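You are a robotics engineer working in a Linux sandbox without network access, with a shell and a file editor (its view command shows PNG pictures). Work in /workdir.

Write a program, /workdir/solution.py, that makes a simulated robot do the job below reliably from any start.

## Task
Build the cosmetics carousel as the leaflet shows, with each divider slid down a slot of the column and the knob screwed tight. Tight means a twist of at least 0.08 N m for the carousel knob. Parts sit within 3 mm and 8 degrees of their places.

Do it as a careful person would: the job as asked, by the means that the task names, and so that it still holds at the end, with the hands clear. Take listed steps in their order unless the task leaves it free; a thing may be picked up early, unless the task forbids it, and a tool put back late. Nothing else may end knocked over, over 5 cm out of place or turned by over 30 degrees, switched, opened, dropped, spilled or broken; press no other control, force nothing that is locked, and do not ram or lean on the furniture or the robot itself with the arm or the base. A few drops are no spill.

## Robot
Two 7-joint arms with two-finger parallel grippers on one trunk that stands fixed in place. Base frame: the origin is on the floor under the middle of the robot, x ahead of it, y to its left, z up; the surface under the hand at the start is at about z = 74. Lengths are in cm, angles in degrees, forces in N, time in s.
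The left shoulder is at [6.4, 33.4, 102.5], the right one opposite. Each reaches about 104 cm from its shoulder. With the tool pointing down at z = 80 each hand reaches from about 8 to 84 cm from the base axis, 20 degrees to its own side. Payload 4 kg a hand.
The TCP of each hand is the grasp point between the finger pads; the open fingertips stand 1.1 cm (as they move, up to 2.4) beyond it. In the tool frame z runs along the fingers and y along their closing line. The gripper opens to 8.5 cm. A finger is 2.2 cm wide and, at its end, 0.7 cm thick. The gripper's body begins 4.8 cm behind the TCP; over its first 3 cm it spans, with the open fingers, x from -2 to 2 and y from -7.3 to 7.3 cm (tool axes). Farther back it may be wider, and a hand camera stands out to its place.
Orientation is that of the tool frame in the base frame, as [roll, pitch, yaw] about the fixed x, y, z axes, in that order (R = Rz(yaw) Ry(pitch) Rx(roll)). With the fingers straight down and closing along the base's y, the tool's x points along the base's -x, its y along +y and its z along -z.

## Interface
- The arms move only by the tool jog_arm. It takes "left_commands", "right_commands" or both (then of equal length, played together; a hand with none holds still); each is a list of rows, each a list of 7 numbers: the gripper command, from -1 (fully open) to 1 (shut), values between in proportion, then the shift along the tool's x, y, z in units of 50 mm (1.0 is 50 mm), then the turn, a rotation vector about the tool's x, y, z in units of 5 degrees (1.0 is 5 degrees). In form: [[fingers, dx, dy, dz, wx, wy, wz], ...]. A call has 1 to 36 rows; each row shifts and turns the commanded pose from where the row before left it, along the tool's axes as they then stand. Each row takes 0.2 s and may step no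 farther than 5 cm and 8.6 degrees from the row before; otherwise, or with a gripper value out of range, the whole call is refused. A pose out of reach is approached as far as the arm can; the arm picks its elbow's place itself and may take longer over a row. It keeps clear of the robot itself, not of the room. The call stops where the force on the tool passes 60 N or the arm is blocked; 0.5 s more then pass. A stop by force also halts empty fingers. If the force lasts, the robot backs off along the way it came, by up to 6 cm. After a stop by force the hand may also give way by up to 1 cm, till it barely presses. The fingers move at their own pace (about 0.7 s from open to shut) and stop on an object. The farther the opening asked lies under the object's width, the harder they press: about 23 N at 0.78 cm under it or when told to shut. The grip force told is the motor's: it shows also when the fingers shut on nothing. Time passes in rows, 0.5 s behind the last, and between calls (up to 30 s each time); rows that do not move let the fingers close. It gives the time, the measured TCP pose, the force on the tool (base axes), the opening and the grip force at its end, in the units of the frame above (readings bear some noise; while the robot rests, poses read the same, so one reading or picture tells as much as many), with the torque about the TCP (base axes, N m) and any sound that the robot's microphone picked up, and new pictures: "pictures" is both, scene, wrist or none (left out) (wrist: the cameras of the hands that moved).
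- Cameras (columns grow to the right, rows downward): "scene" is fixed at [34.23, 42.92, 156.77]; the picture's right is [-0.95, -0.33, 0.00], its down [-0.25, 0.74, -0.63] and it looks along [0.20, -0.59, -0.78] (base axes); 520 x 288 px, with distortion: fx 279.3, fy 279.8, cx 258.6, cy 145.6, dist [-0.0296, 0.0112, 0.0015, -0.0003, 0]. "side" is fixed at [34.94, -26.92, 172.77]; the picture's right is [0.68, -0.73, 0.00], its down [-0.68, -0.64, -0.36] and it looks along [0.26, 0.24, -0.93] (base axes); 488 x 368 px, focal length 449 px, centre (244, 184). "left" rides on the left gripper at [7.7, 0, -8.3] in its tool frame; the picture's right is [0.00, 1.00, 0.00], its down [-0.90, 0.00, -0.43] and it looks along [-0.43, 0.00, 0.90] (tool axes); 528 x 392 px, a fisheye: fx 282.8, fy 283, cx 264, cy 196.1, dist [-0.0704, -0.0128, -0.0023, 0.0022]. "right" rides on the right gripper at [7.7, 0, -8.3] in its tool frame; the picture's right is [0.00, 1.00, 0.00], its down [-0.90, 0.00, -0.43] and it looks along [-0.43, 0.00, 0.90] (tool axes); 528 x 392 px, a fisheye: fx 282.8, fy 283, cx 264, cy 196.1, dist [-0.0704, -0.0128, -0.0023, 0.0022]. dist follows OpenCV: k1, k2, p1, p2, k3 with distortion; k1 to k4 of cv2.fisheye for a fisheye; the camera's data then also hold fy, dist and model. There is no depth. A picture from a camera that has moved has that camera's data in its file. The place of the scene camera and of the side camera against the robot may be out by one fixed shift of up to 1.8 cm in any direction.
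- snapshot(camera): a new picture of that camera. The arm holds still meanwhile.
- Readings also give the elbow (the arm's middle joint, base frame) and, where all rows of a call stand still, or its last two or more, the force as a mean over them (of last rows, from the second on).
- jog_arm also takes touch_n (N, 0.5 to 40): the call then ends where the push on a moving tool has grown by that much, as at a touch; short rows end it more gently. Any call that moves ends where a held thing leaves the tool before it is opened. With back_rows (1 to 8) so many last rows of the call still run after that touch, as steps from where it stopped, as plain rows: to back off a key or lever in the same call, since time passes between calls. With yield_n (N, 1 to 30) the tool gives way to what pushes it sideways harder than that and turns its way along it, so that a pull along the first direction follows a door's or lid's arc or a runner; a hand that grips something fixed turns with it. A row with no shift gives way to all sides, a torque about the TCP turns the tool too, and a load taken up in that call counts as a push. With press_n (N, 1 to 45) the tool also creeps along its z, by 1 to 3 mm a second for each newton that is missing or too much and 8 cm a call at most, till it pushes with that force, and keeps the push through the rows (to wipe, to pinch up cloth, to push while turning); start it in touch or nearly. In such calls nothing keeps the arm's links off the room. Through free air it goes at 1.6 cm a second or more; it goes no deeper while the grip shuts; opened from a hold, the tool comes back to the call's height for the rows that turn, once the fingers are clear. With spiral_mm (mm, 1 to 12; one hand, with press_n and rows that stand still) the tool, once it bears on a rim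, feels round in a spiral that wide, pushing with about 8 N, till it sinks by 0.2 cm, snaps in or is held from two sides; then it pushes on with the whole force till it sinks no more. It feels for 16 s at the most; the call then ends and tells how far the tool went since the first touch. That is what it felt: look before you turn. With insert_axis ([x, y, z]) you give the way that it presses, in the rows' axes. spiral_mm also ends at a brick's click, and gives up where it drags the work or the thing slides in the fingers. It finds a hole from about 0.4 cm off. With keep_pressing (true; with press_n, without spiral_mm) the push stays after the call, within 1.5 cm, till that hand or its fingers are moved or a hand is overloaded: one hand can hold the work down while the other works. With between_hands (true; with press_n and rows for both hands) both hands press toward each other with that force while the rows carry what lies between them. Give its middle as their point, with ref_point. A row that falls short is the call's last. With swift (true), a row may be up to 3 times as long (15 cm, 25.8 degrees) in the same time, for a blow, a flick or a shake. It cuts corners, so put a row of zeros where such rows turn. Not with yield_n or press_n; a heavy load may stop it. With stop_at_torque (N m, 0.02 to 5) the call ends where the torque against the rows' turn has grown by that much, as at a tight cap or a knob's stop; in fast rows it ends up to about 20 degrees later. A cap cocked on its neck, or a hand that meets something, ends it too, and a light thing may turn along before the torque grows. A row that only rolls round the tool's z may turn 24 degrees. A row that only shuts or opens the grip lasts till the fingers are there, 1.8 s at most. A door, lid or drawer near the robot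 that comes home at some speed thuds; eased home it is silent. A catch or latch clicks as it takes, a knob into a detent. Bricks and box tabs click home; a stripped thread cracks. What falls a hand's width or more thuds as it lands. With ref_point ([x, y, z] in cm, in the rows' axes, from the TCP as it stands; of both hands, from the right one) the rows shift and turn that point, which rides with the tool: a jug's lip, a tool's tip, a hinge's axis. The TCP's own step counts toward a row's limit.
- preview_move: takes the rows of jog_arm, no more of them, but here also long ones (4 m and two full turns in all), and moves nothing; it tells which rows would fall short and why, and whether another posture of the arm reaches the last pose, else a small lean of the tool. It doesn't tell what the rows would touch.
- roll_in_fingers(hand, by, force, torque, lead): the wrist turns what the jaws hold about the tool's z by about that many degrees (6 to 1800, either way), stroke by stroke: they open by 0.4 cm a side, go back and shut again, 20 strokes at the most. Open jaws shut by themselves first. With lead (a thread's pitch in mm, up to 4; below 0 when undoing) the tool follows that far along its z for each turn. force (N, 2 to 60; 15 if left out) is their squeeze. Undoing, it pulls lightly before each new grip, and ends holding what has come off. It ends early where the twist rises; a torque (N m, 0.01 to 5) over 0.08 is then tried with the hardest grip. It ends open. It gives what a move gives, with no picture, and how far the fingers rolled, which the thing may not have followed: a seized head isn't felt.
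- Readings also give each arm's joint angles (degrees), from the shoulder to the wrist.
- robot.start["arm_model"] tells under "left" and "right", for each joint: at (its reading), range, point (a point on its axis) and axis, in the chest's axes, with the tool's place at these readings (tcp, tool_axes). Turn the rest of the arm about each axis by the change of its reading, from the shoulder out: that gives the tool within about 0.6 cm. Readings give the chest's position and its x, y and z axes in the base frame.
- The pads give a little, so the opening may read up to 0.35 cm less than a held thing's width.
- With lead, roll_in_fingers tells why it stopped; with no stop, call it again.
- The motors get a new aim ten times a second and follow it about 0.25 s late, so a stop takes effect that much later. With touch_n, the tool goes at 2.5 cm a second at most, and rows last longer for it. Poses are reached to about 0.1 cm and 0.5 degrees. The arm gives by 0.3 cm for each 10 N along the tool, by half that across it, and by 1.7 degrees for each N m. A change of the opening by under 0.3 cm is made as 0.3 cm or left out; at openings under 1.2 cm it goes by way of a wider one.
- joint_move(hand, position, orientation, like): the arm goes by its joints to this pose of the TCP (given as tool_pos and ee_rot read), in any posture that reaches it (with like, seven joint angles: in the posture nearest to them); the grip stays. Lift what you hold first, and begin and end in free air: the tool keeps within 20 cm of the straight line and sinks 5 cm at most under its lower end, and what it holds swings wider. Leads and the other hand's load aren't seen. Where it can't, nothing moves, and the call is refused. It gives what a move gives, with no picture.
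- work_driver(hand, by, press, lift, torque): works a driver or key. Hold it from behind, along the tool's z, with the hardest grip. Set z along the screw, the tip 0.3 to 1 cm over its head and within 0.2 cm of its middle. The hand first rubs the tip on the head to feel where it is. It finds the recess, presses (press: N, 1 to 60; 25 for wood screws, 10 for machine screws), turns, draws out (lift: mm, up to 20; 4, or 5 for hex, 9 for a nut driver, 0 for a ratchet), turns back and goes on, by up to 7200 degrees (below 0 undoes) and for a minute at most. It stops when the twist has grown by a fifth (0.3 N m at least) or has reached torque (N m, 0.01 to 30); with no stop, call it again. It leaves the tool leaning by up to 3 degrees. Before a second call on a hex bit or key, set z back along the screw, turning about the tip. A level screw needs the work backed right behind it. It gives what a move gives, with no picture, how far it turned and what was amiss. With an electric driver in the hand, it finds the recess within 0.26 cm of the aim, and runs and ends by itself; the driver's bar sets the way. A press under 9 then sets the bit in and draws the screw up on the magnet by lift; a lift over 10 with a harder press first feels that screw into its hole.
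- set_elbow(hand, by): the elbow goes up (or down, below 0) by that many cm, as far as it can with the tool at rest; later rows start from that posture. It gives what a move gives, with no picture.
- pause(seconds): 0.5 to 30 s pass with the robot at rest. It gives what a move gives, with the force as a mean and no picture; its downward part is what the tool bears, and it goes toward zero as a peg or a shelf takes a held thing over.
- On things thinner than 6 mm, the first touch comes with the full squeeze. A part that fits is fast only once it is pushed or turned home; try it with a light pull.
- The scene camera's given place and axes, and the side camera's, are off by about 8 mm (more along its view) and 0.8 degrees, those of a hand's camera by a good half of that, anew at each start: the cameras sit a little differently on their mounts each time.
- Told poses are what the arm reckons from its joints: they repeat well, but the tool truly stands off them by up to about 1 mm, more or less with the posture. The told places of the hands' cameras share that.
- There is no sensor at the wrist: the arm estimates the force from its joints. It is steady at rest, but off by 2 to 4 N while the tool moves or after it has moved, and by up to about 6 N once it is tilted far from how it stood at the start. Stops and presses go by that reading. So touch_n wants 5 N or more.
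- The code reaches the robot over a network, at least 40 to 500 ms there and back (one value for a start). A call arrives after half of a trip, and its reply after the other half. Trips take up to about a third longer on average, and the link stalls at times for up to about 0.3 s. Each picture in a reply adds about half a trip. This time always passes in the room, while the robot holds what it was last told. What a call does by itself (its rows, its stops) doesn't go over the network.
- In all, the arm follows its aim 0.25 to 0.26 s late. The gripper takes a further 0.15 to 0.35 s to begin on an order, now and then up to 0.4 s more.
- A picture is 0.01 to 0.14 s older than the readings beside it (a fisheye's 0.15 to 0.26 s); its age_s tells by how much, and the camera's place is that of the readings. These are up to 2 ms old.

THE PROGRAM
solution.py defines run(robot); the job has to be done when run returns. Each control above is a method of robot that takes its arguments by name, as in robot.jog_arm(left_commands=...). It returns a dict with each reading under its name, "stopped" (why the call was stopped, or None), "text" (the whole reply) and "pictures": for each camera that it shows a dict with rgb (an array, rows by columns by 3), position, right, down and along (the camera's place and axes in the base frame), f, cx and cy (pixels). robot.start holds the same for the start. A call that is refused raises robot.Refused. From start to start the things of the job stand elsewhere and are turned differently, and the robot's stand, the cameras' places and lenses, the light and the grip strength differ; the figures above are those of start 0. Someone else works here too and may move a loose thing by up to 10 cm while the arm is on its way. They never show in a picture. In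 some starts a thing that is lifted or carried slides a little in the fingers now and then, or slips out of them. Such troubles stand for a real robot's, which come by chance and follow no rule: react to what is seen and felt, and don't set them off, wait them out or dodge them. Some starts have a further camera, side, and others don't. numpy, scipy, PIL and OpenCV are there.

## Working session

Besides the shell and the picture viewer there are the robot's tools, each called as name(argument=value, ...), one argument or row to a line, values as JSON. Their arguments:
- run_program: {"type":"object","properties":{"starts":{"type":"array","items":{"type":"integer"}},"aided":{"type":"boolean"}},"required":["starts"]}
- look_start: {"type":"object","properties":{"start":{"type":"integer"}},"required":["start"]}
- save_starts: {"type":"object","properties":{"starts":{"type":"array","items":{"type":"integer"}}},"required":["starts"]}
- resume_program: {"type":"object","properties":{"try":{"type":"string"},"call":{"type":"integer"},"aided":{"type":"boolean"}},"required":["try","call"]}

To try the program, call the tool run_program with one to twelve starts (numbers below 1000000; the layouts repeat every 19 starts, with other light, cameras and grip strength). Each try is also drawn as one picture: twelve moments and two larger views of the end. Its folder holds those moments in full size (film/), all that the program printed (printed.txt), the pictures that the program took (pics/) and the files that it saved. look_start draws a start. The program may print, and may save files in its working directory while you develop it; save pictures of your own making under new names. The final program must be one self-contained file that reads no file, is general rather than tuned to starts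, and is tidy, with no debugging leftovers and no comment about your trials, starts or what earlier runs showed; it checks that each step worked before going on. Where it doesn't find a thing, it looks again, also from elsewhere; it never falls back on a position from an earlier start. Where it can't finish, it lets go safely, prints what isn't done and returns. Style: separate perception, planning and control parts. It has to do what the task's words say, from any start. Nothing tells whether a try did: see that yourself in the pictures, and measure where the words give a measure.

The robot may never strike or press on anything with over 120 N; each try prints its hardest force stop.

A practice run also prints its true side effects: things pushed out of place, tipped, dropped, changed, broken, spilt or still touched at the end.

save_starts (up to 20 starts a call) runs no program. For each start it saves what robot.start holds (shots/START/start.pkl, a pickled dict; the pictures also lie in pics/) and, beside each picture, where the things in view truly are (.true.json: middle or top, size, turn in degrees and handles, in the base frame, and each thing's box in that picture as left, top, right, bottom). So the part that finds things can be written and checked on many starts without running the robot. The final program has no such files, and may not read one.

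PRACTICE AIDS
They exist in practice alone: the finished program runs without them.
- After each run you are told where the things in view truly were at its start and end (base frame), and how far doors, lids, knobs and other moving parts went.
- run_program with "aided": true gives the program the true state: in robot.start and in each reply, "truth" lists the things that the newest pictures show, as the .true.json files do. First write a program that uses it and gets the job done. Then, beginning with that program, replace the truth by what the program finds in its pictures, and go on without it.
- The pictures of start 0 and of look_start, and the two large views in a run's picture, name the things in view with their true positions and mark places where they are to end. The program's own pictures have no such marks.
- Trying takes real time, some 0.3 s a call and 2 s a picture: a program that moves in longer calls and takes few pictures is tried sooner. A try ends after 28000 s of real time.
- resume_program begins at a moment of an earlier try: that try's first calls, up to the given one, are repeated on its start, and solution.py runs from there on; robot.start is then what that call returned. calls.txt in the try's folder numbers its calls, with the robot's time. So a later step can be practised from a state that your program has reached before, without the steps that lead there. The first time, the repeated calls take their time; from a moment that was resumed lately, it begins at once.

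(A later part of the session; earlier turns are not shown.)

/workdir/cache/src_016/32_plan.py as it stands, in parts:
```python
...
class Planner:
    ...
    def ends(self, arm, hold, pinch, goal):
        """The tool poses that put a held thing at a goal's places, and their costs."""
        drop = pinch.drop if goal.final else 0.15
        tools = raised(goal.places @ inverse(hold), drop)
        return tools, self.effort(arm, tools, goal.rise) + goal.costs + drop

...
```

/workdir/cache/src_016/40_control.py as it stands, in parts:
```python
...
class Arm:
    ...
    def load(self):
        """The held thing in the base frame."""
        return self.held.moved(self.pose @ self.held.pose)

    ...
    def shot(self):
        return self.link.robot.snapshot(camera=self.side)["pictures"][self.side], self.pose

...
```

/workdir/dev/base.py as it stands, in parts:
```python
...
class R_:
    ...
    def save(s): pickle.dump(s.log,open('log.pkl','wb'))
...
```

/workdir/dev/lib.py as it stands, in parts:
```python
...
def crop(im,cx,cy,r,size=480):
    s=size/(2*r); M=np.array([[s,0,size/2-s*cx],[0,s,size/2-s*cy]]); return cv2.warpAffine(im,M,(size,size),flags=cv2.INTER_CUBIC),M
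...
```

View /workdir/v/ends.png

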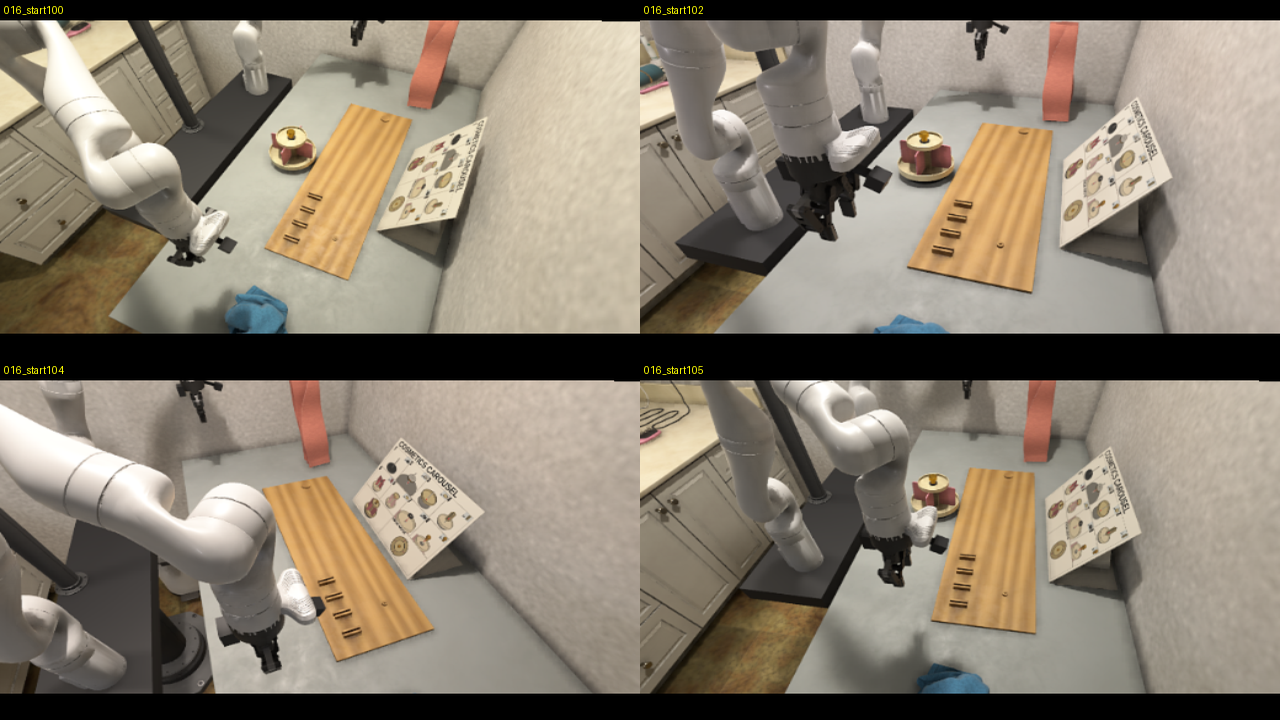

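run_program(
  starts=[106,108,109,114,115,117],
)

```text
start 106: the program ran to its end; ended at 649 s after 285 calls; force stops 0; side effects: none; picture: runs/017_start106/film.png
truly, at the start (base frame, cm): thrust bearing middle [69.5, 39.5, 75.9], turned 90.0 degrees; large carousel dish middle [65.5, 25.5, 76.0], turned 90.0 degrees; slotted column middle [48.5, 22.3, 78.5], turned -154.0 degrees; pink divider middle [59.6, -10.0, 79.3], turned -180.0 degrees; pink divider middle [59.6, -16.0, 79.3], turned -180.0 degrees; pink divider middle [59.6, -22.0, 79.3], turned -180.0 degrees; pink divider middle [59.6, -28.0, 79.3], turned -180.0 degrees; small carousel dish middle [81.2, -27.8, 75.5], turned 6.0 degrees; carousel washer middle [71.5, -22.5, 75.9], turned 90.0 degrees; carousel knob middle [78.9, -1.9, 76.4], turned 56.0 degrees; carousel foot middle [64.0, 5.0, 81.9], turned 90.0 degrees; carousel parts board middle [66.5, 5.0, 75.3], turned -90.0 degrees
truly, at the end (base frame, cm): thrust bearing middle [44.1, -0.1, 76.0], turned -150.0 degrees; large carousel dish middle [44.1, -0.1, 77.6], turned 57.0 degrees; slotted column middle [44.0, -0.1, 81.4], turned 180.0 degrees; pink divider middle [44.1, 4.2, 81.3], turned 90.0 degrees; pink divider middle [39.6, 0.0, 81.3], turned 180.0 degrees; pink divider middle [44.1, -4.5, 81.3], turned -90.0 degrees; pink divider middle [48.4, -0.2, 81.3], turned 0.0 degrees; small carousel dish middle [44.0, -0.1, 86.6], turned 81.0 degrees; carousel washer middle [44.1, -0.1, 86.5], turned 129.0 degrees; carousel knob middle [44.0, -0.1, 88.3], turned 82.0 degrees; blue t-shirt middle [63.3, -55.5, 77.2], its own corners (two of the hem, then the upper outer ends) [[55.4, -56.0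, 74.1], [62.6, -55.2, 74.1], [68.3, -65.4, 74.1], [57.8, -47.9, 74.1]], the middle of its top edge [71.7, -57.8, 74.5], 21% lying open
The carousel is built and its knob is tight.

start 108: the program ran to its end; ended at 697 s after 316 calls; force stops 0; side effects: none; picture: runs/017_start108/film.png
truly, at the start (base frame, cm): thrust bearing middle [64.5, 34.5, 75.9], turned 90.0 degrees; large carousel dish middle [57.5, 21.4, 76.0], turned -3.0 degrees; slotted column middle [74.0, 11.0, 79.4], turned 127.0 degrees; pink divider middle [54.6, -15.0, 79.3], turned -180.0 degrees; pink divider middle [54.6, -21.0, 79.3], turned -180.0 degrees; pink divider middle [54.6, -27.0, 79.3], turned -180.0 degrees; pink divider middle [54.6, -33.0, 79.3], turned -180.0 degrees; small carousel dish middle [56.4, -42.9, 75.3], turned 1.0 degrees; carousel washer middle [66.5, -27.5, 75.9], turned 90.0 degrees; carousel knob middle [76.7, -11.2, 75.3], turned -99.0 degrees; carousel foot middle [59.0, 0.0, 81.9], turned 90.0 degrees; carousel parts board middle [61.5, 0.0, 75.3], turned -90.0 degrees
truly, at the end (base frame, cm): thrust bearing middle [39.1, -0.1, 76.0], turned -173.0 degrees; large carousel dish middle [39.1, -0.1, 77.6], turned -35.0 degrees; slotted column middle [39.0, -0.1, 81.4], turned 87.0 degrees; pink divider middle [38.9, -4.5, 81.3], turned -92.0 degrees; pink divider middle [34.7, 0.1, 81.3], turned 179.0 degrees; pink divider middle [43.3, -0.3, 81.3], turned -3.0 degrees; pink divider middle [39.2, 4.2, 81.3], turned 88.0 degrees; small carousel dish middle [39.0, -0.1, 86.6], turned 109.0 degrees; carousel washer middle [39.0, -0.2, 86.5], turned 127.0 degrees; carousel knob middle [39.0, -0.1, 88.3], turned -163.0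 degrees; blue t-shirt middle [58.3, -60.5, 77.2], its own corners (two of the hem, then the upper outer ends) [[50.4, -61.0, 74.1], [57.6, -60.2, 74.1], [63.3, -70.4, 74.1], [52.8, -52.9, 74.1]], the middle of its top edge [66.7, -62.8, 74.5], 21% lying open
Trouble with the knob: the knob isn't where it was.
The carousel is built and its knob is tight.

start 109: the program ran to its end; ended at 773 s after 323 calls; force stops 0; side effects: none; picture: runs/017_start109/film.png
truly, at the start (base frame, cm): thrust bearing middle [74.5, 34.5, 75.9], turned 90.0 degrees; large carousel dish middle [67.0, 20.4, 76.0], turned -164.0 degrees; slotted column middle [81.7, 18.3, 79.4], turned 73.0 degrees; pink divider middle [64.6, -15.0, 79.3], turned -180.0 degrees; pink divider middle [64.6, -21.0, 79.3], turned -180.0 degrees; pink divider middle [64.6, -27.0, 79.3], turned -180.0 degrees; pink divider middle [64.6, -33.0, 79.3], turned -180.0 degrees; small carousel dish middle [76.1, -16.0, 75.6], turned -92.0 degrees; carousel washer middle [76.5, -27.5, 75.9], turned 90.0 degrees; carousel knob middle [68.5, -45.0, 75.5], turned -135.0 degrees; carousel foot middle [69.0, 0.0, 81.9], turned 90.0 degrees; carousel parts board middle [71.5, 0.0, 75.3], turned -90.0 degrees
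truly, at the end (base frame, cm): thrust bearing middle [46.2, 0.0, 76.0], turned 21.0 degrees; large carousel dish middle [46.2, -0.1, 77.6], turned 168.0 degrees; slotted column middle [46.3, 0.0, 81.4], turned 90.0 degrees; pink divider middle [41.9, -0.1, 81.3], turned -179.0 degrees; pink divider middle [46.2, -4.4, 81.3], turned -90.0 degrees; pink divider middle [46.2, 4.3, 81.3], turned 90.0 degrees; pink divider middle [50.7, 0.0, 81.3], turned 0.0 degrees; small carousel dish middle [46.2, 0.0, 86.6], turned -127.0 degrees; carousel washer middle [46.2, -0.1, 86.5], turned 137.0 degrees; carousel knob middle [46.2, -0.1, 88.3], turned -92.0 degrees; blue t-shirt middle [68.3, -60.5, 77.2], its own corners (two of the hem, then the upper outer ends) [[60.4, -61.0, 74.1], [67.6, -60.2, 74.1], [73.3, -70.4, 74.1], [62.8, -52.9, 74.1]], the middle of its top edge [76.7, -62.8, 74.5], 21% lying open
Trouble with the knob: the knob can't be put in place as it is held.
The carousel is built and its knob is tight.

start 114: the program ran to its end; ended at 649 s after 262 calls; force stops 0; side effects: none; picture: runs/017_start114/film.png
truly, at the start (base frame, cm): thrust bearing middle [64.5, 24.5, 75.9], turned 90.0 degrees; large carousel dish middle [60.5, 10.5, 76.0], turned 90.0 degrees; slotted column middle [41.8, -4.6, 75.8], turned 22.0 degrees; pink divider middle [54.6, -25.0, 79.3], turned 180.0 degrees; pink divider middle [54.6, -31.0, 79.3], turned 180.0 degrees; pink divider middle [54.6, -37.0, 79.3], turned 180.0 degrees; pink divider middle [54.6, -43.0, 79.3], turned 180.0 degrees; small carousel dish middle [67.5, -27.5, 75.6], turned 90.0 degrees; carousel washer middle [66.5, -37.5, 75.9], turned 90.0 degrees; carousel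 knob middle [72.0, -18.0, 76.4], turned 110.0 degrees; carousel foot middle [59.0, -10.0, 81.9], turned 90.0 degrees; carousel parts board middle [61.5, -10.0, 75.3], turned -90.0 degrees; carousel leaflet middle [87.4, -8.8, 87.3], turned -91.0 degrees; blue t-shirt middle [58.3, -70.6, 77.2], its own corners (two of the hem, then the upper outer ends) [[50.4, -71.0, 74.1], [57.6, -70.2, 74.1], [63.2, -80.4, 74.1], [52.8, -62.9, 74.1]], the middle of its top edge [66.7, -72.9, 74.5], 21% lying open
truly, at the end (base frame, cm): thrust bearing middle [36.1, 10.5, 76.0], turned 94.0 degrees; large carousel dish middle [36.2, 10.4, 77.6], turned 92.0 degrees; slotted column middle [36.2, 10.6, 81.4], turned 90.0 degrees; pink divider middle [36.2, 14.9, 81.3], turned 89.0 degrees; pink divider middle [40.5, 10.5, 81.3], turned 0.0 degrees; pink divider middle [36.1, 6.2, 81.3], turned -91.0 degrees; pink divider middle [31.8, 10.5, 81.3], turned 179.0 degrees; small carousel dish middle [36.2, 10.6, 86.6], turned 130.0 degrees; carousel washer middle [36.2, 10.6, 86.5], turned 148.0 degrees; carousel knob middle [36.2, 10.5, 88.3], turned 125.0 degrees; blue t-shirt middle [58.3, -70.6, 77.2], its own corners (two of the hem, then the upper outer ends) [[50.4, -71.0, 74.1], [57.6, -70.2, 74.1], [63.2, -80.4, 74.1], [52.8, -62.9, 74.1]], the middle of its top edge [66.7, -72.9, 74.5], 21% lying open
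The carousel is built and its knob is tight.

start 115: the program ran to its end; ended at 819 s after 310 calls; force stops 0; side effects: none; picture: runs/017_start115/film.png
truly, at the start (base frame, cm): thrust bearing middle [69.5, 39.5, 75.9], turned 90.0 degrees; large carousel dish middle [65.5, 25.5, 76.0], turned 90.0 degrees; slotted column middle [62.5, 37.0, 79.4], turned -2.0 degrees; pink divider middle [59.6, -10.0, 79.3], turned 180.0 degrees; pink divider middle [59.6, -16.0, 79.3], turned 180.0 degrees; pink divider middle [59.6, -22.0, 79.3], turned 180.0 degrees; pink divider middle [59.6, -28.0, 79.3], turned 180.0 degrees; small carousel dish middle [72.5, -12.5, 75.6], turned 90.0 degrees; carousel washer middle [71.5, -22.5, 75.9], turned 90.0 degrees; carousel knob middle [48.0, -36.9, 75.5], turned 111.0 degrees; carousel foot middle [64.0, 5.0, 81.9], turned 90.0 degrees; carousel parts board middle [66.5, 5.0, 75.3], turned -90.0 degrees
truly, at the end (base frame, cm): thrust bearing middle [43.9, -0.4, 76.0], turned 52.0 degrees; large carousel dish middle [43.9, -0.3, 77.6], turned 64.0 degrees; slotted column middle [44.0, -0.3, 81.4], turned -4.0 degrees; pink divider middle [44.3, 4.0, 81.3], turned 85.0 degrees; pink divider middle [48.3, -0.6, 81.3], turned -5.0 degrees; pink divider middle [39.6, 0.0, 81.3], turned 177.0 degrees; pink divider middle [43.5, -4.7, 81.3], turned -95.0 degrees; small carousel dish middle [43.9, -0.3, 86.6], turned 78.0 degrees; carousel washer middle [44.0, -0.4, 86.5], turned 118.0 degrees; carousel knob middle [44.0, -0.3, 88.3], turned 145.0 degrees; blue t-shirt middle [63.3, -55.6, 77.2], its own corners (two of the hem, then the upper outer ends) [[55.4, -56.0, 74.1], [62.6, -55.2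, 74.1], [68.2, -65.4, 74.1], [57.8, -47.9, 74.1]], the middle of its top edge [71.7, -57.9, 74.5], 21% lying open
Trouble with the bearing: the bearing slipped out of the fingers.
Trouble with the large dish: the large dish slipped out of the fingers.
The carousel is built and its knob is tight.

start 117: the program ran to its end; ended at 781 s after 320 calls; force stops 0; side effects: none; picture: runs/017_start117/film.png
truly, at the start (base frame, cm): thrust bearing middle [64.5, 34.5, 75.9], turned 90.0 degrees; large carousel dish middle [60.5, 20.5, 76.0], turned 90.0 degrees; slotted column middle [72.4, 29.1, 79.4], turned -15.0 degrees; pink divider middle [54.6, -15.0, 79.3], turned -180.0 degrees; pink divider middle [54.6, -21.0, 79.3], turned -180.0 degrees; pink divider middle [54.6, -27.0, 79.3], turned -180.0 degrees; pink divider middle [54.6, -33.0, 79.3], turned -180.0 degrees; small carousel dish middle [71.2, -15.3, 75.6], turned 74.0 degrees; carousel washer middle [66.5, -27.5, 75.9], turned 90.0 degrees; carousel knob middle [77.6, -26.9, 75.5], turned -119.0 degrees; carousel foot middle [59.0, 0.0, 81.9], turned 90.0 degrees; carousel parts board middle [61.5, 0.0, 75.3], turned -90.0 degrees
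truly, at the end (base frame, cm): thrust bearing middle [39.3, 0.0, 76.0], turned -1.0 degrees; large carousel dish middle [39.3, 0.0, 77.6], turned 53.0 degrees; slotted column middle [39.3, 0.0, 81.4], turned -91.0 degrees; pink divider middle [39.4, 4.3, 81.3], turned 88.0 degrees; pink divider middle [34.9, 0.1, 81.3], turned 178.0 degrees; pink divider middle [39.1, -4.5, 81.3], turned -93.0 degrees; pink divider middle [43.7, -0.1, 81.3], turned -2.0 degrees; small carousel dish middle [39.2, 0.0, 86.6], turned 81.0 degrees; carousel washer middle [39.2, 0.0, 86.5], turned 140.0 degrees; carousel knob middle [39.2, 0.0, 88.3], turned -78.0 degrees; blue t-shirt middle [58.3, -60.5, 77.2], its own corners (two of the hem, then the upper outer ends) [[50.4, -61.0, 74.1], [57.6, -60.2, 74.1], [63.3, -70.4, 74.1], [52.8, -52.9, 74.1]], the middle of its top edge [66.7, -62.8, 74.5], 21% lying open
Trouble with the bearing: the bearing can't be put in place as it is held.
Trouble with the divider 2: the divider 2 slipped out of the fingers.
The carousel is built and its knob is tight.
```

```bash
cd /workdir; cat > dev/ends.py <<'E'
import sys,glob
from PIL import Image,ImageDraw
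R=sorted(glob.glob(f'/workdir/runs/{sys.argv[1]}_*')); W=Image.new('RGB',(1440,300*((len(R)+2)//3)))
for i,r in enumerate(R):
    im=Image.open(r+'/film.png').convert('RGB').crop((0,600,640,1000)).resize((480,300),Image.LANCZOS); ImageDraw.Draw(im).text((4,4),r.split('/')[-1],fill='yellow'); W.paste(im,(480*(i%3),300*(i//3)))
W.save('/workdir/v/ends.png')
E
python3 dev/ends.py 017; for r in runs/01[67]_*; do echo $r $(grep -c roll_in $r/calls.txt) $(grep roll_in $r/calls.txt | awk '{print $2}' | tr '\n' ' '); done
```

```text
runs/016_start100 3 680.3 752.6 792.6
runs/016_start102 3 633.7 695.4 749.4
runs/016_start104 3 732.4 793.7 848.3
runs/016_start105 3 787.1 848.4 902.3
runs/017_start106 3 521.6 581.2 634.7
runs/017_start108 3 570.4 630.0 683.2
runs/017_start109 3 642.9 703.0 757.5
runs/017_start114 3 518.6 578.3 632.7
runs/017_start115 3 686.6 747.4 801.7
runs/017_start117 3 649.3 722.8 764.2
```

View /workdir/v/ends.png

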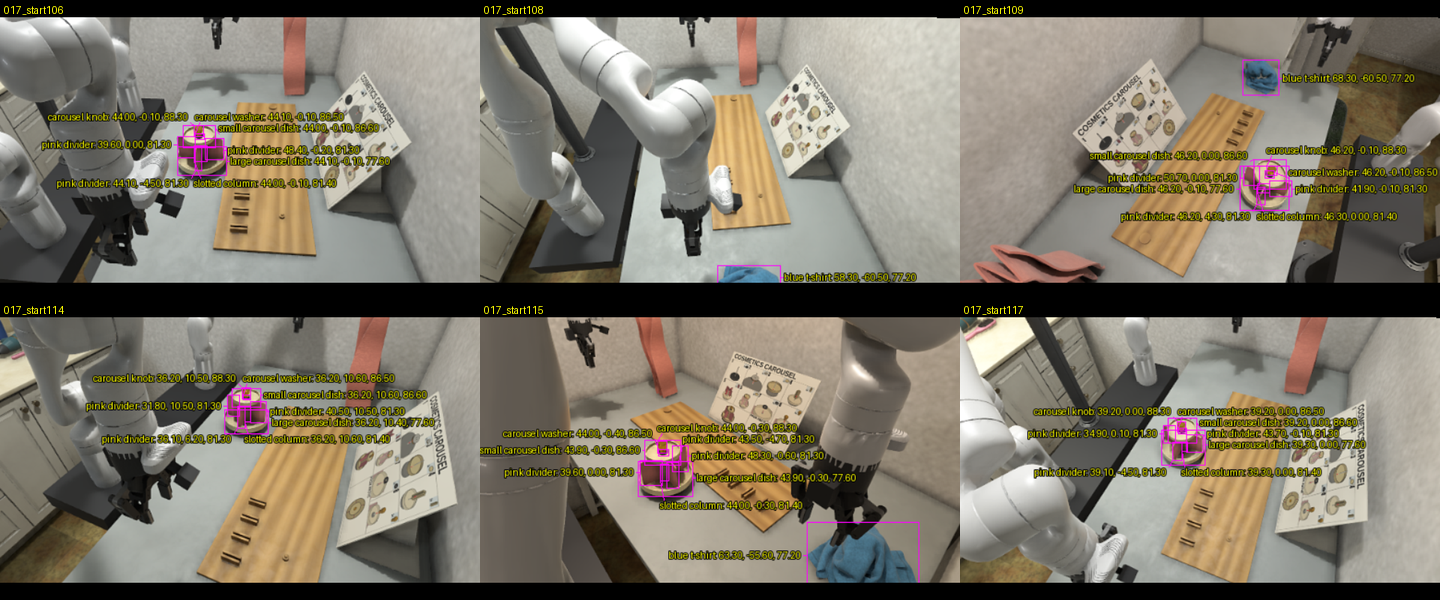

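run_program(
  starts=[101,103,107,110,111,112,113,116,118],
)

```text
start 101: the program ran to its end; ended at 901 s after 336 calls; force stops 0; side effects: none; picture: runs/018_start101/film.png
truly, at the start (base frame, cm): thrust bearing middle [74.5, 34.5, 75.9], turned 90.0 degrees; large carousel dish middle [60.6, 19.3, 76.0], turned 109.0 degrees; slotted column middle [54.9, 37.6, 78.5], turned -20.0 degrees; pink divider middle [64.6, -15.0, 79.3], turned -180.0 degrees; pink divider middle [64.6, -21.0, 79.3], turned -180.0 degrees; pink divider middle [64.6, -27.0, 79.3], turned -180.0 degrees; pink divider middle [64.6, -33.0, 79.3], turned -180.0 degrees; small carousel dish middle [77.5, -17.5, 75.6], turned 90.0 degrees; carousel washer middle [76.5, -27.5, 75.9], turned 90.0 degrees; carousel knob middle [61.5, -38.6, 76.4], turned -67.0 degrees; carousel foot middle [69.0, 0.0, 81.9], turned 90.0 degrees; carousel parts board middle [71.5, 0.0, 75.3], turned -90.0 degrees
truly, at the end (base frame, cm): thrust bearing middle [40.6, -22.7, 76.0], turned -163.0 degrees; large carousel dish middle [40.5, -22.8, 77.6], turned 60.0 degrees; slotted column middle [40.5, -22.7, 81.4], turned -29.0 degrees; pink divider middle [42.4, -18.8, 81.3], turned 64.0 degrees; pink divider middle [36.6, -20.8, 81.3], turned 153.0 degrees; pink divider middle [38.0, -26.3, 81.3], turned -128.0 degrees; pink divider middle [44.4, -24.7, 81.3], turned -26.0 degrees; small carousel dish middle [40.6, -22.7, 86.6], turned 70.0 degrees; carousel washer middle [40.6, -22.8, 86.5], turned 88.0 degrees; carousel knob middle [40.6, -22.7, 88.3], turned -49.0 degrees; blue t-shirt middle [68.3, -60.5, 77.2], its own corners (two of the hem, then the upper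 outer ends) [[60.4, -61.0, 74.1], [67.6, -60.2, 74.1], [73.3, -70.4, 74.1], [62.8, -52.9, 74.1]], the middle of its top edge [76.7, -62.8, 74.5], 21% lying open; carousel foot middle [40.6, -22.7, 81.0], turned 44.0 degrees
Trouble with the knob: the knob didn't go in.
Trouble with the knob: the knob didn't go in.
Trouble with the knob: the carousel isn't where it was.
Trouble with the knob: the carousel isn't where it was.
Trouble with the knob: the carousel isn't where it was.
Trouble with the knob: the carousel isn't where it was.
Trouble with the knob: the right arm has no free way to a pose.
Trouble with the knob: the right arm has no free way to a pose.
Trouble with the knob: the carousel isn't where it was.
The carousel is built and its knob is tight.

start 103: the program ran to its end; ended at 663 s after 267 calls; force stops 0; side effects: none; picture: runs/018_start103/film.png
truly, at the start (base frame, cm): thrust bearing middle [69.5, 39.5, 75.9], turned 90.0 degrees; large carousel dish middle [51.3, 42.6, 75.9], turned -74.0 degrees; slotted column middle [48.8, 17.4, 78.5], turned -129.0 degrees; pink divider middle [59.6, -10.0, 79.3], turned -180.0 degrees; pink divider middle [59.6, -16.0, 79.3], turned -180.0 degrees; pink divider middle [59.6, -22.0, 79.3], turned -180.0 degrees; pink divider middle [59.6, -28.0, 79.3], turned -180.0 degrees; small carousel dish middle [79.8, -26.4, 75.6], turned 86.0 degrees; carousel washer middle [71.5, -22.5, 75.9], turned 90.0 degrees; carousel knob middle [65.1, -32.3, 76.4], turned -81.0 degrees; carousel foot middle [64.0, 5.0, 81.9], turned 90.0 degrees; carousel parts board middle [66.5, 5.0, 75.3], turned -90.0 degrees; blue t-shirt middle [63.3, -55.5, 77.2], its own corners (two of the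 hem, then the upper outer ends) [[55.4, -56.0, 74.1], [62.6, -55.2, 74.1], [68.3, -65.4, 74.1], [57.8, -47.9, 74.1]], the middle of its top edge [71.7, -57.8, 74.5], 21% lying open
truly, at the end (base frame, cm): thrust bearing middle [44.2, -0.1, 76.0], turned -151.0 degrees; large carousel dish middle [44.2, 0.0, 77.6], turned -117.0 degrees; slotted column middle [44.2, 0.0, 81.4], turned -88.0 degrees; pink divider middle [48.5, 0.2, 81.3], turned 2.0 degrees; pink divider middle [39.8, -0.1, 81.3], turned 180.0 degrees; pink divider middle [44.3, -4.4, 81.3], turned -89.0 degrees; pink divider middle [44.1, 4.3, 81.3], turned 91.0 degrees; small carousel dish middle [44.1, 0.0, 86.6], turned 122.0 degrees; carousel washer middle [44.1, -0.1, 86.5], turned 134.0 degrees; carousel knob middle [44.2, -0.1, 88.3], turned -36.0 degrees; blue t-shirt middle [63.3, -55.5, 77.2], its own corners (two of the hem, then the upper outer ends) [[55.4, -56.0, 74.1], [62.6, -55.2, 74.1], [68.3, -65.4, 74.1], [57.8, -47.9, 74.1]], the middle of its top edge [71.7, -57.8, 74.5], 21% lying open
The carousel is built and its knob is tight.

start 107: the program ran to its end; ended at 667 s after 266 calls; force stops 0; side effects: none; picture: runs/018_start107/film.png
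truly, at the start (base frame, cm): thrust bearing middle [74.5, 34.5, 75.9], turned 90.0 degrees; large carousel dish middle [70.5, 20.5, 76.0], turned 90.0 degrees; slotted column middle [53.1, 12.6, 78.5], turned -120.0 degrees; pink divider middle [64.6, -15.0, 79.3], turned -180.0 degrees; pink divider middle [64.6, -21.0, 79.3], turned -180.0 degrees; pink divider middle [64.6, -27.0, 79.3], turned -180.0 degrees; pink divider middle [64.6, -33.0, 79.3], turned -180.0 degrees; small carousel dish middle [79.4, -15.9, 75.6], turned -70.0 degrees; carousel washer middle [76.5, -27.5, 75.9], turned 90.0 degrees; carousel knob middle [50.7, -14.4, 75.5], turned 63.0 degrees; carousel foot middle [69.0, 0.0, 81.9], turned 90.0 degrees
truly, at the end (base frame, cm): thrust bearing middle [43.2, 0.0, 76.0], turned -134.0 degrees; large carousel dish middle [43.1, 0.1, 77.6], turned 59.0 degrees; slotted column middle [43.1, 0.0, 81.4], turned -90.0 degrees; pink divider middle [43.0, 4.3, 81.3], turned 90.0 degrees; pink divider middle [38.7, 0.0, 81.3], turned 179.0 degrees; pink divider middle [43.1, -4.4, 81.3], turned -90.0 degrees; pink divider middle [47.4, 0.0, 81.3], turned 0.0 degrees; small carousel dish middle [43.1, 0.0, 86.6], turned -67.0 degrees; carousel washer middle [43.1, 0.0, 86.5], turned 128.0 degrees; carousel knob middle [43.1, 0.0, 88.3], turned 85.0 degrees; blue t-shirt middle [68.3, -60.5, 77.2], its own corners (two of the hem, then the upper outer ends) [[60.4, -61.0, 74.1], [67.6, -60.2, 74.1], [73.3, -70.4, 74.1], [62.8, -52.9, 74.1]], the middle of its top edge [76.7, -62.8, 74.5], 21% lying open
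The carousel is built and its knob is tight.

start 110: the program ran to its end; ended at 666 s after 279 calls; force stops 0; side effects: none; picture: runs/018_start110/film.png
truly, at the start (base frame, cm): thrust bearing middle [64.5, 39.5, 75.9], turned 90.0 degrees; large carousel dish middle [45.2, 26.5, 75.8], turned 159.0 degrees; slotted column middle [53.3, 49.4, 78.5], turned 122.0 degrees; pink divider middle [54.6, -10.0, 79.3], turned 180.0 degrees; pink divider middle [54.6, -16.0, 79.3], turned 180.0 degrees; pink divider middle [54.6, -22.0, 79.3], turned 180.0 degrees; pink divider middle [54.6, -28.0, 79.3], turned 180.0 degrees; small carousel dish middle [68.5, -32.1, 75.6], turned 166.0 degrees; carousel washer middle [66.5, -22.5, 75.9], turned 90.0 degrees; carousel knob middle [53.6, -41.5, 75.5], turned -112.0 degrees; carousel foot middle [59.0, 5.0, 81.9], turned 90.0 degrees; carousel parts board middle [61.5, 5.0, 75.3], turned -90.0 degrees
truly, at the end (base frame, cm): thrust bearing middle [39.1, 0.0, 76.0], turned 171.0 degrees; large carousel dish middle [39.0, -0.1, 77.6], turned 97.0 degrees; slotted column middle [39.1, 0.0, 81.4], turned -4.0 degrees; pink divider middle [39.4, 4.3, 81.3], turned 85.0 degrees; pink divider middle [34.7, 0.3, 81.3], turned 175.0 degrees; pink divider middle [38.6, -4.4, 81.3], turned -96.0 degrees; pink divider middle [43.5, -0.3, 81.3], turned -4.0 degrees; small carousel dish middle [39.1, 0.0, 86.6], turned -166.0 degrees; carousel washer middle [39.1, 0.0, 86.5], turned 117.0 degrees; carousel knob middle [39.0, 0.0, 88.3], turned -141.0 degrees; blue t-shirt middle [58.3, -55.6, 77.2], its own corners (two of the hem, then the upper outer ends) [[50.4, -56.0, 74.1], [57.6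, -55.2, 74.1], [63.2, -65.4, 74.1], [52.8, -47.9, 74.1]], the middle of its top edge [66.7, -57.9, 74.5], 21% lying open
The carousel is built and its knob is tight.

start 111: the program ran to its end; ended at 1656 s after 642 calls; force stops 0; side effects: cs fin0 on the floor; cs fin1 on the floor; picture: runs/018_start111/film.png
truly, at the start (base frame, cm): thrust bearing middle [74.5, 39.5, 75.9], turned 90.0 degrees; large carousel dish middle [67.6, 23.5, 76.0], turned -97.0 degrees; slotted column middle [66.7, 43.4, 79.4], turned -37.0 degrees; pink divider middle [64.6, -10.0, 79.3], turned -180.0 degrees; pink divider middle [64.6, -16.0, 79.3], turned -180.0 degrees; pink divider middle [64.6, -22.0, 79.3], turned -180.0 degrees; pink divider middle [64.6, -28.0, 79.3], turned -180.0 degrees; small carousel dish middle [77.5, -12.5, 75.6], turned 90.0 degrees; carousel washer middle [76.5, -22.5, 75.9], turned 90.0 degrees; carousel knob middle [87.3, -26.6, 75.5], turned -163.0 degrees; carousel foot middle [69.0, 5.0, 81.9], turned 90.0 degrees; carousel parts board middle [71.5, 5.0, 75.3], turned -90.0 degrees
truly, at the end (base frame, cm): thrust bearing middle [46.1, 0.0, 76.0], turned -111.0 degrees; large carousel dish middle [46.1, 0.0, 77.6], turned -131.0 degrees; slotted column middle [46.1, 0.0, 81.4], turned -89.0 degrees; pink divider middle [54.3, 7.5, 0.3], turned -117.0 degrees; pink divider middle [48.8, -5.2, 3.4], turned -76.0 degrees; pink divider middle [18.3, -0.8, 4.9], turned 177.0 degrees; pink divider middle [34.7, 5.8, 74.3], turned -117.0 degrees; small carousel dish middle [77.5, -12.5, 75.6], turned 90.0 degrees; carousel washer middle [76.5, -22.5, 75.9], turned 90.0 degrees; carousel knob middle [87.3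, -26.6, 75.5], turned -163.0 degrees; blue t-shirt middle [68.3, -55.5, 77.2], its own corners (two of the hem, then the upper outer ends) [[60.4, -56.0, 74.1], [67.6, -55.2, 74.1], [73.3, -65.4, 74.1], [62.8, -47.9, 74.1]], the middle of its top edge [76.7, -57.8, 74.5], 21% lying open
e with the divider 2: there is no room or reach to grip the divider 2.
Trouble with the divider 3: there is no room or reach to grip the divider 3.
Trouble with the divider 1: there is no room or reach to grip the divider 1.
Trouble with the divider 2: there is no room or reach to grip the divider 2.
Trouble with the divider 3: there is no room or reach to grip the divider 3.
Trouble with the divider 1: there is no room or reach to grip the divider 1.
Trouble with the divider 2: there is no room or reach to grip the divider 2.
Trouble with the divider 3: there is no room or reach to grip the divider 3.
Trouble with the divider 1: there is no room or reach to grip the divider 1.
Trouble with the divider 2: there is no room or reach to grip the divider 2.
Trouble with the divider 3: there is no room or reach to grip the divider 3.
Trouble with the divider 1: there is no room or reach to grip the divider 1.
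Trouble with the divider 2: there is no room or reach to grip the divider 2.
Trouble with the divider 3: there is no room or reach to grip the divider 3.
Trouble with the divider 1: there is no room or reach to grip the divider 1.
Trouble with the divider 2: there is no room or reach to grip the divider 2.
Trouble with the divider 3: there is no room or reach to grip the divider 3.
Trouble with the divider 1: there is no room or reach to grip the divider 1.
Trouble with the divider 2: there is no room or reach to grip the divider 2.
Trouble with the divider 3: there is no room or reach to grip the divider 3.
Trouble with the divider 1: there is no room or reach to grip the divider 1.
Trouble with the divider 2: there is no room or reach to grip the divider 2.
Trouble with the divider 3: there is no room or reach to grip the divider 3.
Trouble with the divider 1: there is no room or reach to grip the divider 1.
Trouble with the divider 2: there is no room or reach to grip the divider 2.
Trouble with the divider 3: there is no room or reach to grip the divider 3.
Trouble with the divider 1: there is no room or reach to grip the divider 1.
Trouble with the divider 2: there is no room or reach to grip the divider 2.
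Trouble with the divider 3: there is no room or reach to grip the divider 3.
Trouble with the divider 1: there is no room or reach to grip the divider 1.
Trouble with the divider 2: there is no room or reach to grip the divider 2.
Not done: divider 1, divider 2, divider 3, small dish, washer, knob (there is no room or reach to grip the divider 2).

start 112: the program ran to its end; ended at 634 s after 263 calls; force stops 0; side effects: none; picture: runs/018_start112/film.png
truly, at the start (base frame, cm): thrust bearing middle [64.5, 39.5, 75.9], turned 90.0 degrees; large carousel dish middle [68.6, 26.4, 76.0], turned 88.0 degrees; slotted column middle [84.2, 39.1, 78.5], turned -48.0 degrees; pink divider middle [54.6, -10.0, 79.3], turned -180.0 degrees; pink divider middle [54.6, -16.0, 79.3], turned -180.0 degrees; pink divider middle [54.6, -22.0, 79.3], turned -180.0 degrees; pink divider middle [54.6, -28.0, 79.3], turned -180.0 degrees; small carousel dish middle [66.3, -11.6, 75.6], turned 1.0 degrees; carousel washer middle [66.5, -22.5, 75.9], turned 90.0 degrees; carousel knob middle [65.1, -41.0, 75.5], turned -123.0 degrees; carousel foot middle [59.0, 5.0, 81.9], turned 90.0 degrees; carousel parts board middle [61.5, 5.0, 75.3], turned -90.0 degrees; carousel leaflet middle [88.5, 4.2, 87.3], turned -90.0 degrees
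truly, at the end (base frame, cm): thrust bearing middle [38.9, 0.0, 76.0], turned 172.0 degrees; large carousel dish middle [39.1, -0.1, 77.6], turned 48.0 degrees; slotted column middle [39.1, -0.1, 81.4], turned -180.0 degrees; pink divider middle [43.5, -0.1, 81.3], turned 0.0 degrees; pink divider middle [39.1, -4.4, 81.3], turned -89.0 degrees; pink divider middle [34.7, 0.0, 81.3], turned -179.0 degrees; pink divider middle [39.0, 4.2, 81.3], turned 91.0 degrees; small carousel dish middle [39.1, -0.1, 86.6], turned 30.0 degrees; carousel washer middle [39.0, -0.1, 86.5], turned 135.0 degrees; carousel knob middle [39.0, -0.1, 88.3], turned -86.0 degrees; blue t-shirt middle [58.3, -55.5, 77.2], its own corners (two of the hem, then the upper outer ends) [[50.4, -56.0, 74.1], [57.6, -55.2, 74.1], [63.3, -65.4, 74.1], [52.8, -47.9, 74.1]], the middle of its top edge [66.7, -57.8, 74.5], 21% lying open
The carousel is built and its knob is tight.

start 113: the program ran to its end; ended at 647 s after 264 calls; force stops 0; side effects: none; picture: runs/018_start113/film.png
truly, at the start (base frame, cm): thrust bearing middle [69.5, 44.5, 75.9], turned 90.0 degrees; large carousel dish middle [65.5, 30.5, 76.0], turned 90.0 degrees; slotted column middle [78.6, 30.2, 79.4], turned 151.0 degrees; pink divider middle [59.6, -5.0, 79.3], turned 180.0 degrees; pink divider middle [59.6, -11.0, 79.3], turned 180.0 degrees; pink divider middle [59.6, -17.0, 79.3], turned 180.0 degrees; pink divider middle [59.6, -23.0, 79.3], turned 180.0 degrees; small carousel dish middle [82.4, -19.7, 75.4], turned -160.0 degrees; carousel washer middle [71.5, -17.5, 75.9], turned 90.0 degrees; carousel knob middle [60.5, -1.2, 76.4], turned 127.0 degrees; carousel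 foot middle [64.0, 10.0, 81.9], turned 90.0 degrees; carousel parts board middle [66.5, 10.0, 75.3], turned -90.0 degrees
truly, at the end (base frame, cm): thrust bearing middle [42.5, -0.2, 76.0], turned 14.0 degrees; large carousel dish middle [42.6, -0.1, 77.6], turned 60.0 degrees; slotted column middle [42.6, -0.1, 81.4], turned 179.0 degrees; pink divider middle [47.0, -0.1, 81.3], turned -1.0 degrees; pink divider middle [42.5, -4.5, 81.3], turned -91.0 degrees; pink divider middle [38.2, 0.0, 81.3], turned 179.0 degrees; pink divider middle [42.8, 4.2, 81.3], turned 89.0 degrees; small carousel dish middle [42.6, -0.1, 86.6], turned -85.0 degrees; carousel washer middle [42.6, -0.1, 86.5], turned 120.0 degrees; carousel knob middle [42.5, -0.1, 88.3], turned 82.0 degrees; blue t-shirt middle [63.3, -50.6, 77.2], its own corners (two of the hem, then the upper outer ends) [[55.4, -51.0, 74.1], [62.6, -50.2, 74.1], [68.2, -60.4, 74.1], [57.8, -42.9, 74.1]], the middle of its top edge [71.7, -52.9, 74.5], 21% lying open
The carousel is built and its knob is tight.

start 116: the program ran to its end; ended at 689 s after 264 calls; force stops 0; side effects: none; picture: runs/018_start116/film.png
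truly, at the start (base frame, cm): thrust bearing middle [69.5, 34.5, 75.9], turned 90.0 degrees; large carousel dish middle [65.5, 20.5, 76.0], turned 90.0 degrees; slotted column middle [77.4, 28.0, 79.4], turned 161.0 degrees; pink divider middle [59.6, -15.0, 79.3], turned -180.0 degrees; pink divider middle [59.6, -21.0, 79.3], turned -180.0 degrees; pink divider middle [59.6, -27.0, 79.3], turned -180.0 degrees; pink divider middle [59.6, -33.0, 79.3], turned -180.0 degrees; small carousel dish middle [72.5, -17.5, 75.6], turned 90.0 degrees; carousel washer middle [71.5, -27.5, 75.9], turned 90.0 degrees; carousel knob middle [55.9, -42.9, 75.5], turned 175.0 degrees; carousel foot middle [64.0, 0.0, 81.9], turned 90.0 degrees; carousel parts board middle [66.5, 0.0, 75.3], turned -90.0 degrees
truly, at the end (base frame, cm): thrust bearing middle [44.1, 0.0, 76.0], turned 14.0 degrees; large carousel dish middle [44.1, 0.0, 77.6], turned 60.0 degrees; slotted column middle [44.1, 0.0, 81.4], turned -177.0 degrees; pink divider middle [39.7, -0.2, 81.3], turned -179.0 degrees; pink divider middle [44.2, -4.4, 81.3], turned -89.0 degrees; pink divider middle [43.9, 4.3, 81.3], turned 92.0 degrees; pink divider middle [48.4, 0.2, 81.3], turned 2.0 degrees; small carousel dish middle [44.1, -0.1, 86.6], turned 132.0 degrees; carousel washer middle [44.1, 0.0, 86.5], turned 135.0 degrees; carousel knob middle [44.1, 0.0, 88.3], turned 170.0 degrees; blue t-shirt middle [63.3, -60.5, 77.2], its own corners (two of the hem, then the upper outer ends) [[55.4, -61.0, 74.1], [62.6, -60.2, 74.1], [68.3, -70.4, 74.1], [57.8, -52.9, 74.1]], the middle of its top edge [71.7, -62.8, 74.5], 21% lying open
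The carousel is built and its knob is tight.

start 118: the program ran to its end; ended at 688 s after 262 calls; force stops 0; side effects: none; picture: runs/018_start118/film.png
truly, at the start (base frame, cm): thrust bearing middle [64.5, 39.5, 75.9], turned 90.0 degrees; large carousel dish middle [55.6, 23.9, 76.0], turned -89.0 degrees; slotted column middle [49.5, 40.6, 79.4], turned 146.0 degrees; pink divider middle [54.6, -10.0, 79.3], turned 180.0 degrees; pink divider middle [54.6, -16.0, 79.3], turned 180.0 degrees; pink divider middle [54.6, -22.0, 79.3], turned 180.0 degrees; pink divider middle [54.6, -28.0, 79.3], turned 180.0 degrees; small carousel dish middle [71.5, -11.2, 75.6], turned 168.0 degrees; carousel washer middle [66.5, -22.5, 75.9], turned 90.0 degrees; carousel knob middle [48.7, -3.7, 76.4], turned 154.0 degrees; carousel foot middle [59.0, 5.0, 81.9], turned 90.0 degrees; carousel parts board middle [61.5, 5.0, 75.3], turned -90.0 degrees
truly, at the end (base frame, cm): thrust bearing middle [37.4, 7.4, 76.0], turned 61.0 degrees; large carousel dish middle [37.5, 7.5, 77.6], turned -115.0 degrees; slotted column middle [37.5, 7.4, 81.4], turned 179.0 degrees; pink divider middle [33.1, 7.5, 81.3], turned 180.0 degrees; pink divider middle [37.5, 11.8, 81.3], turned 90.0 degrees; pink divider middle [37.4, 3.0, 81.3], turned -90.0 degrees; pink divider middle [41.8, 7.4, 81.3], turned -1.0 degrees; small carousel dish middle [37.6, 7.4, 86.6], turned -144.0 degrees; carousel washer middle [37.6, 7.4, 86.5], turned 121.0 degrees; carousel knob middle [37.5, 7.4, 88.3], turned -170.0 degrees; blue t-shirt middle [58.3, -55.6, 77.2], its own corners (two of the hem, then the upper outer ends) [[50.4, -56.0, 74.1], [57.6, -55.2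, 74.1], [63.2, -65.4, 74.1], [52.8, -47.9, 74.1]], the middle of its top edge [66.7, -57.9, 74.5], 21% lying open
The carousel is built and its knob is tight.
```

View /workdir/runs/018_start111/film.png

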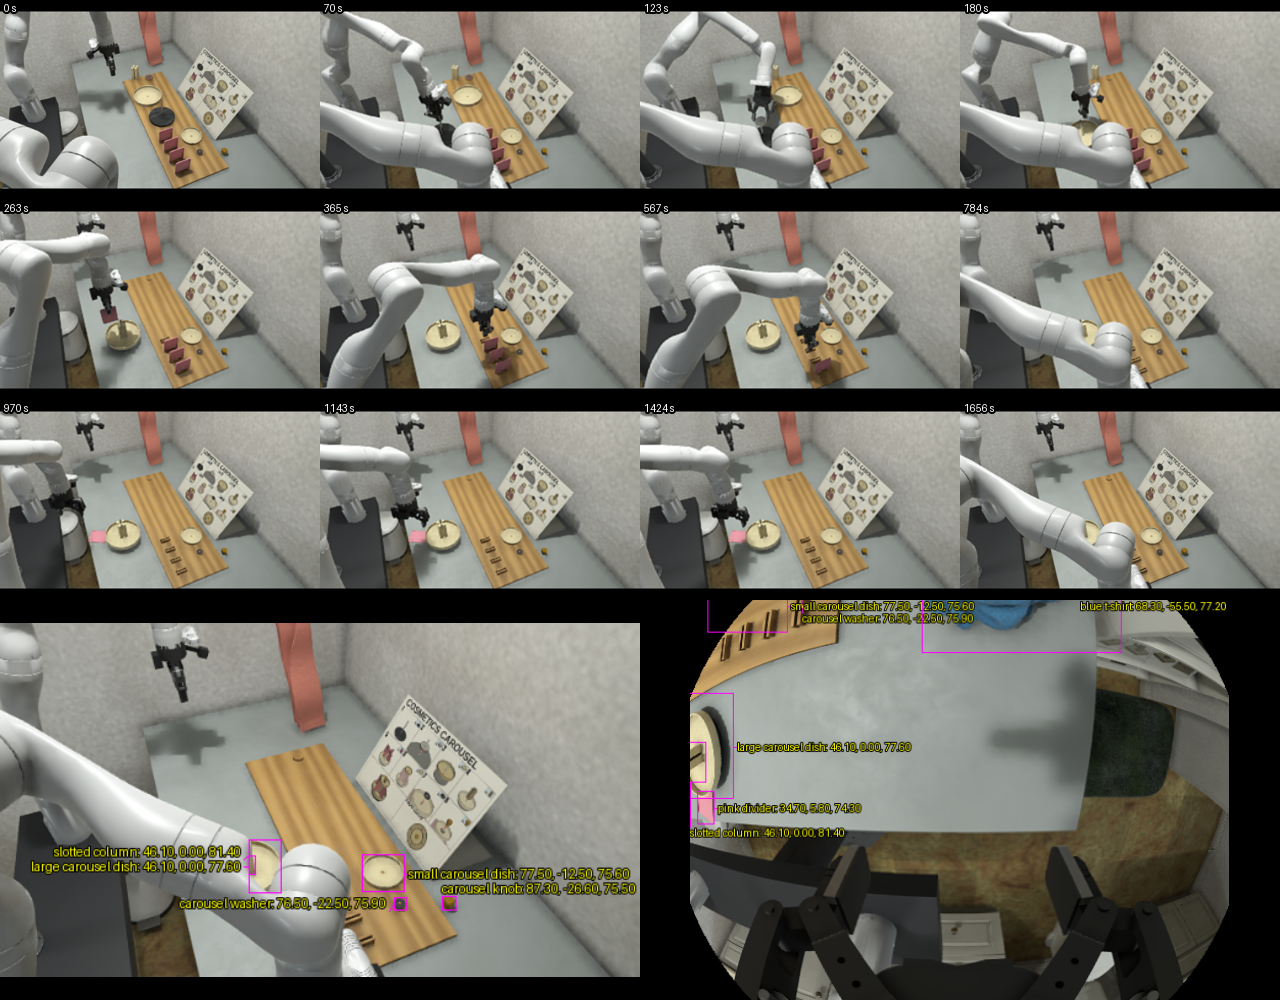

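```bash
cd /workdir; head -24 runs/018_start111/printed.txt; ls runs/018_start111/pics | wc -l; ls runs/018_start111/pics | sed -n 9,16p; cat runs/018_start111/pics/$(ls runs/018_start111/pics | sed -n 11p); ls runs/018_start111
```

```text
Trouble with the divider 1: the divider 1 isn't where it was.
Trouble with the divider 1: there is no room or reach to grip the divider 1.
Trouble with the divider 2: the divider 2 isn't where it was.
Trouble with the divider 2: the divider 2 isn't where it was.
Trouble with the divider 2: there is no room or reach to grip the divider 2.
Trouble with the divider 3: there is no room or reach to grip the divider 3.
Trouble with the divider 1: there is no room or reach to grip the divider 1.
Trouble with the divider 2: there is no room or reach to grip the divider 2.
Trouble with the divider 3: there is no room or reach to grip the divider 3.
Trouble with the divider 1: there is no room or reach to grip the divider 1.
Trouble with the divider 2: there is no room or reach to grip the divider 2.
Trouble with the divider 3: there is no room or reach to grip the divider 3.
Trouble with the divider 1: there is no room or reach to grip the divider 1.
Trouble with the divider 2: there is no room or reach to grip the divider 2.
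Trouble with the divider 3: there is no room or reach to grip the divider 3.
Trouble with the divider 1: there is no room or reach to grip the divider 1.
Trouble with the divider 2: there is no room or reach to grip the divider 2.
Trouble with the divider 3: there is no room or reach to grip the divider 3.
Trouble with the divider 1: there is no room or reach to grip the divider 1.
Trouble with the divider 2: there is no room or reach to grip the divider 2.
Trouble with the divider 3: there is no room or reach to grip the divider 3.
Trouble with the divider 1: there is no room or reach to grip the divider 1.
Trouble with the divider 2: there is no room or reach to grip the divider 2.
Trouble with the divider 3: there is no room or reach to grip the divider 3.
470
005_left.json
005_left.png
006_right.json
006_right.png
009_left.json
009_left.png
010_right.json
010_right.png
{"position": [51.32, -14.01, 110.31], "right": [-0.001, -1.0, -0.001], "down": [-0.9951, 0.0009, 0.0994], "along": [-0.0994, 0.0011, -0.9951], "f": 282.8, "cx": 264.0, "cy": 196.1, "fy": 283.0, "dist": [-0.0704, -0.0128, -0.0023, 0.0022], "model": "fisheye", "age_s": 0.194}calls.txt
film
film.png
pics
printed.txt
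solution.py
```

```bash
cd /workdir; cat > dev/pm.py <<'E'
# pm.py run first last [cols] : montage of a run's own pictures by call number
import sys,glob,json,os
from PIL import Image,ImageDraw
run=sys.argv[1]; a,b=int(sys.argv[2]),int(sys.argv[3]); cols=int(sys.argv[4]) if len(sys.argv)>4 else 4
P=sorted((int(os.path.basename(p).split('_')[0]),p) for p in glob.glob(f'/workdir/runs/{run}/pics/*.png'))
P=[p for p in P if a<=p[0]<=b]; w=1584//cols; h=w*392//528
W=Image.new('RGB',(w*cols,h*((len(P)+cols-1)//cols)))
for i,(n,p) in enumerate(P):
    j=json.load(open(p[:-3]+'json')); im=Image.open(p).convert('RGB').resize((w,h),Image.LANCZOS)
    ImageDraw.Draw(im).text((4,4),f"{os.path.basename(p)[:-4]} {j['position']}",fill='red'); W.paste(im,(w*(i%cols),h*(i//cols)))
W.save('/workdir/v/a.png'); print([n for n,_ in P])
E
ls runs/018_start111/pics | grep png | sort -n | head -70 | tr '\n' ' '; awk '$2>170 && $2<330' runs/018_start111/calls.txt | sed 's/ s / /; s/jog_arm/j/; s/snapshot/S/' | tr '\n' ';'
```

```text
000_left.png 000_right.png 000_scene.png 000_side.png 005_left.png 006_right.png 009_left.png 010_right.png 012_left.png 013_right.png 018_left.png 021_left.png 029_left.png 035_left.png 038_left.png 041_left.png 043_left.png 053_left.png 056_left.png 058_left.png 061_left.png 066_left.png 068_left.png 071_left.png 073_left.png 080_left.png 083_left.png 085_left.png 088_left.png 093_left.png 095_left.png 097_left.png 100_left.png 107_left.png 109_left.png 111_left.png 114_left.png 118_left.png 121_left.png 125_right.png 127_right.png 134_right.png 136_right.png 139_right.png 141_right.png 144_right.png 148_right.png 150_right.png 154_right.png 157_right.png 159_right.png 162_right.png 164_right.png 166_right.png 170_left.png 175_right.png 177_right.png 179_right.png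 184_left.png 191_right.png 193_right.png 199_right.png 201_right.png 204_right.png 206_right.png 208_right.png 211_right.png 213_right.png 218_right.png 220_right.png 70 175.9 j;71 177.6 j;72 179.7 j;73 180.0 S;74 182.6 j;75 183.0 S;76 187.3 j;77 187.7 S;78 189.6 j;79 190.0 S;80 192.2 j;81 194.6 j;82 196.7 j;83 198.7 j;84 202.9 j;85 203.2 S;86 206.0 j;87 206.3 S;88 209.7 j;89 210.0 S;90 214.8 j;91 215.2 S;92 221.8 j;93 223.2 j;94 225.3 j;95 225.7 S;96 227.7 j;97 228.0 S;98 231.9 j;99 233.4 set_elbow;100 236.9 j;101 237.2 S;102 239.1 j;103 239.4 S;104 248.6 j;105 250.8 j;106 252.5 j;107 254.6 j;108 257.5 j;109 257.8 S;110 260.5 j;111 260.8 S;112 263.4 j;113 263.7 S;114 268.5 j;115 268.8 S;116 271.5 j;117 273.0 j;118 273.4 S;119 275.5 j;120 277.6 j;121 277.9 S;122 279.9 j;123 280.2 S;124 286.7 j;125 288.2 j;126 291.2 j;127 291.6 S;128 293.8 j;129 294.2 S;130 296.6 j;131 296.9 S;132 310.1 j;133 310.4 S;134 313.1 j;135 313.5 S;136 316.1 j;137 316.4 S;138 320.8 j;139 322.0 set_elbow;140 324.2 j;141 324.6 S;142 326.9 j;143 328.8 set_elbow;
```

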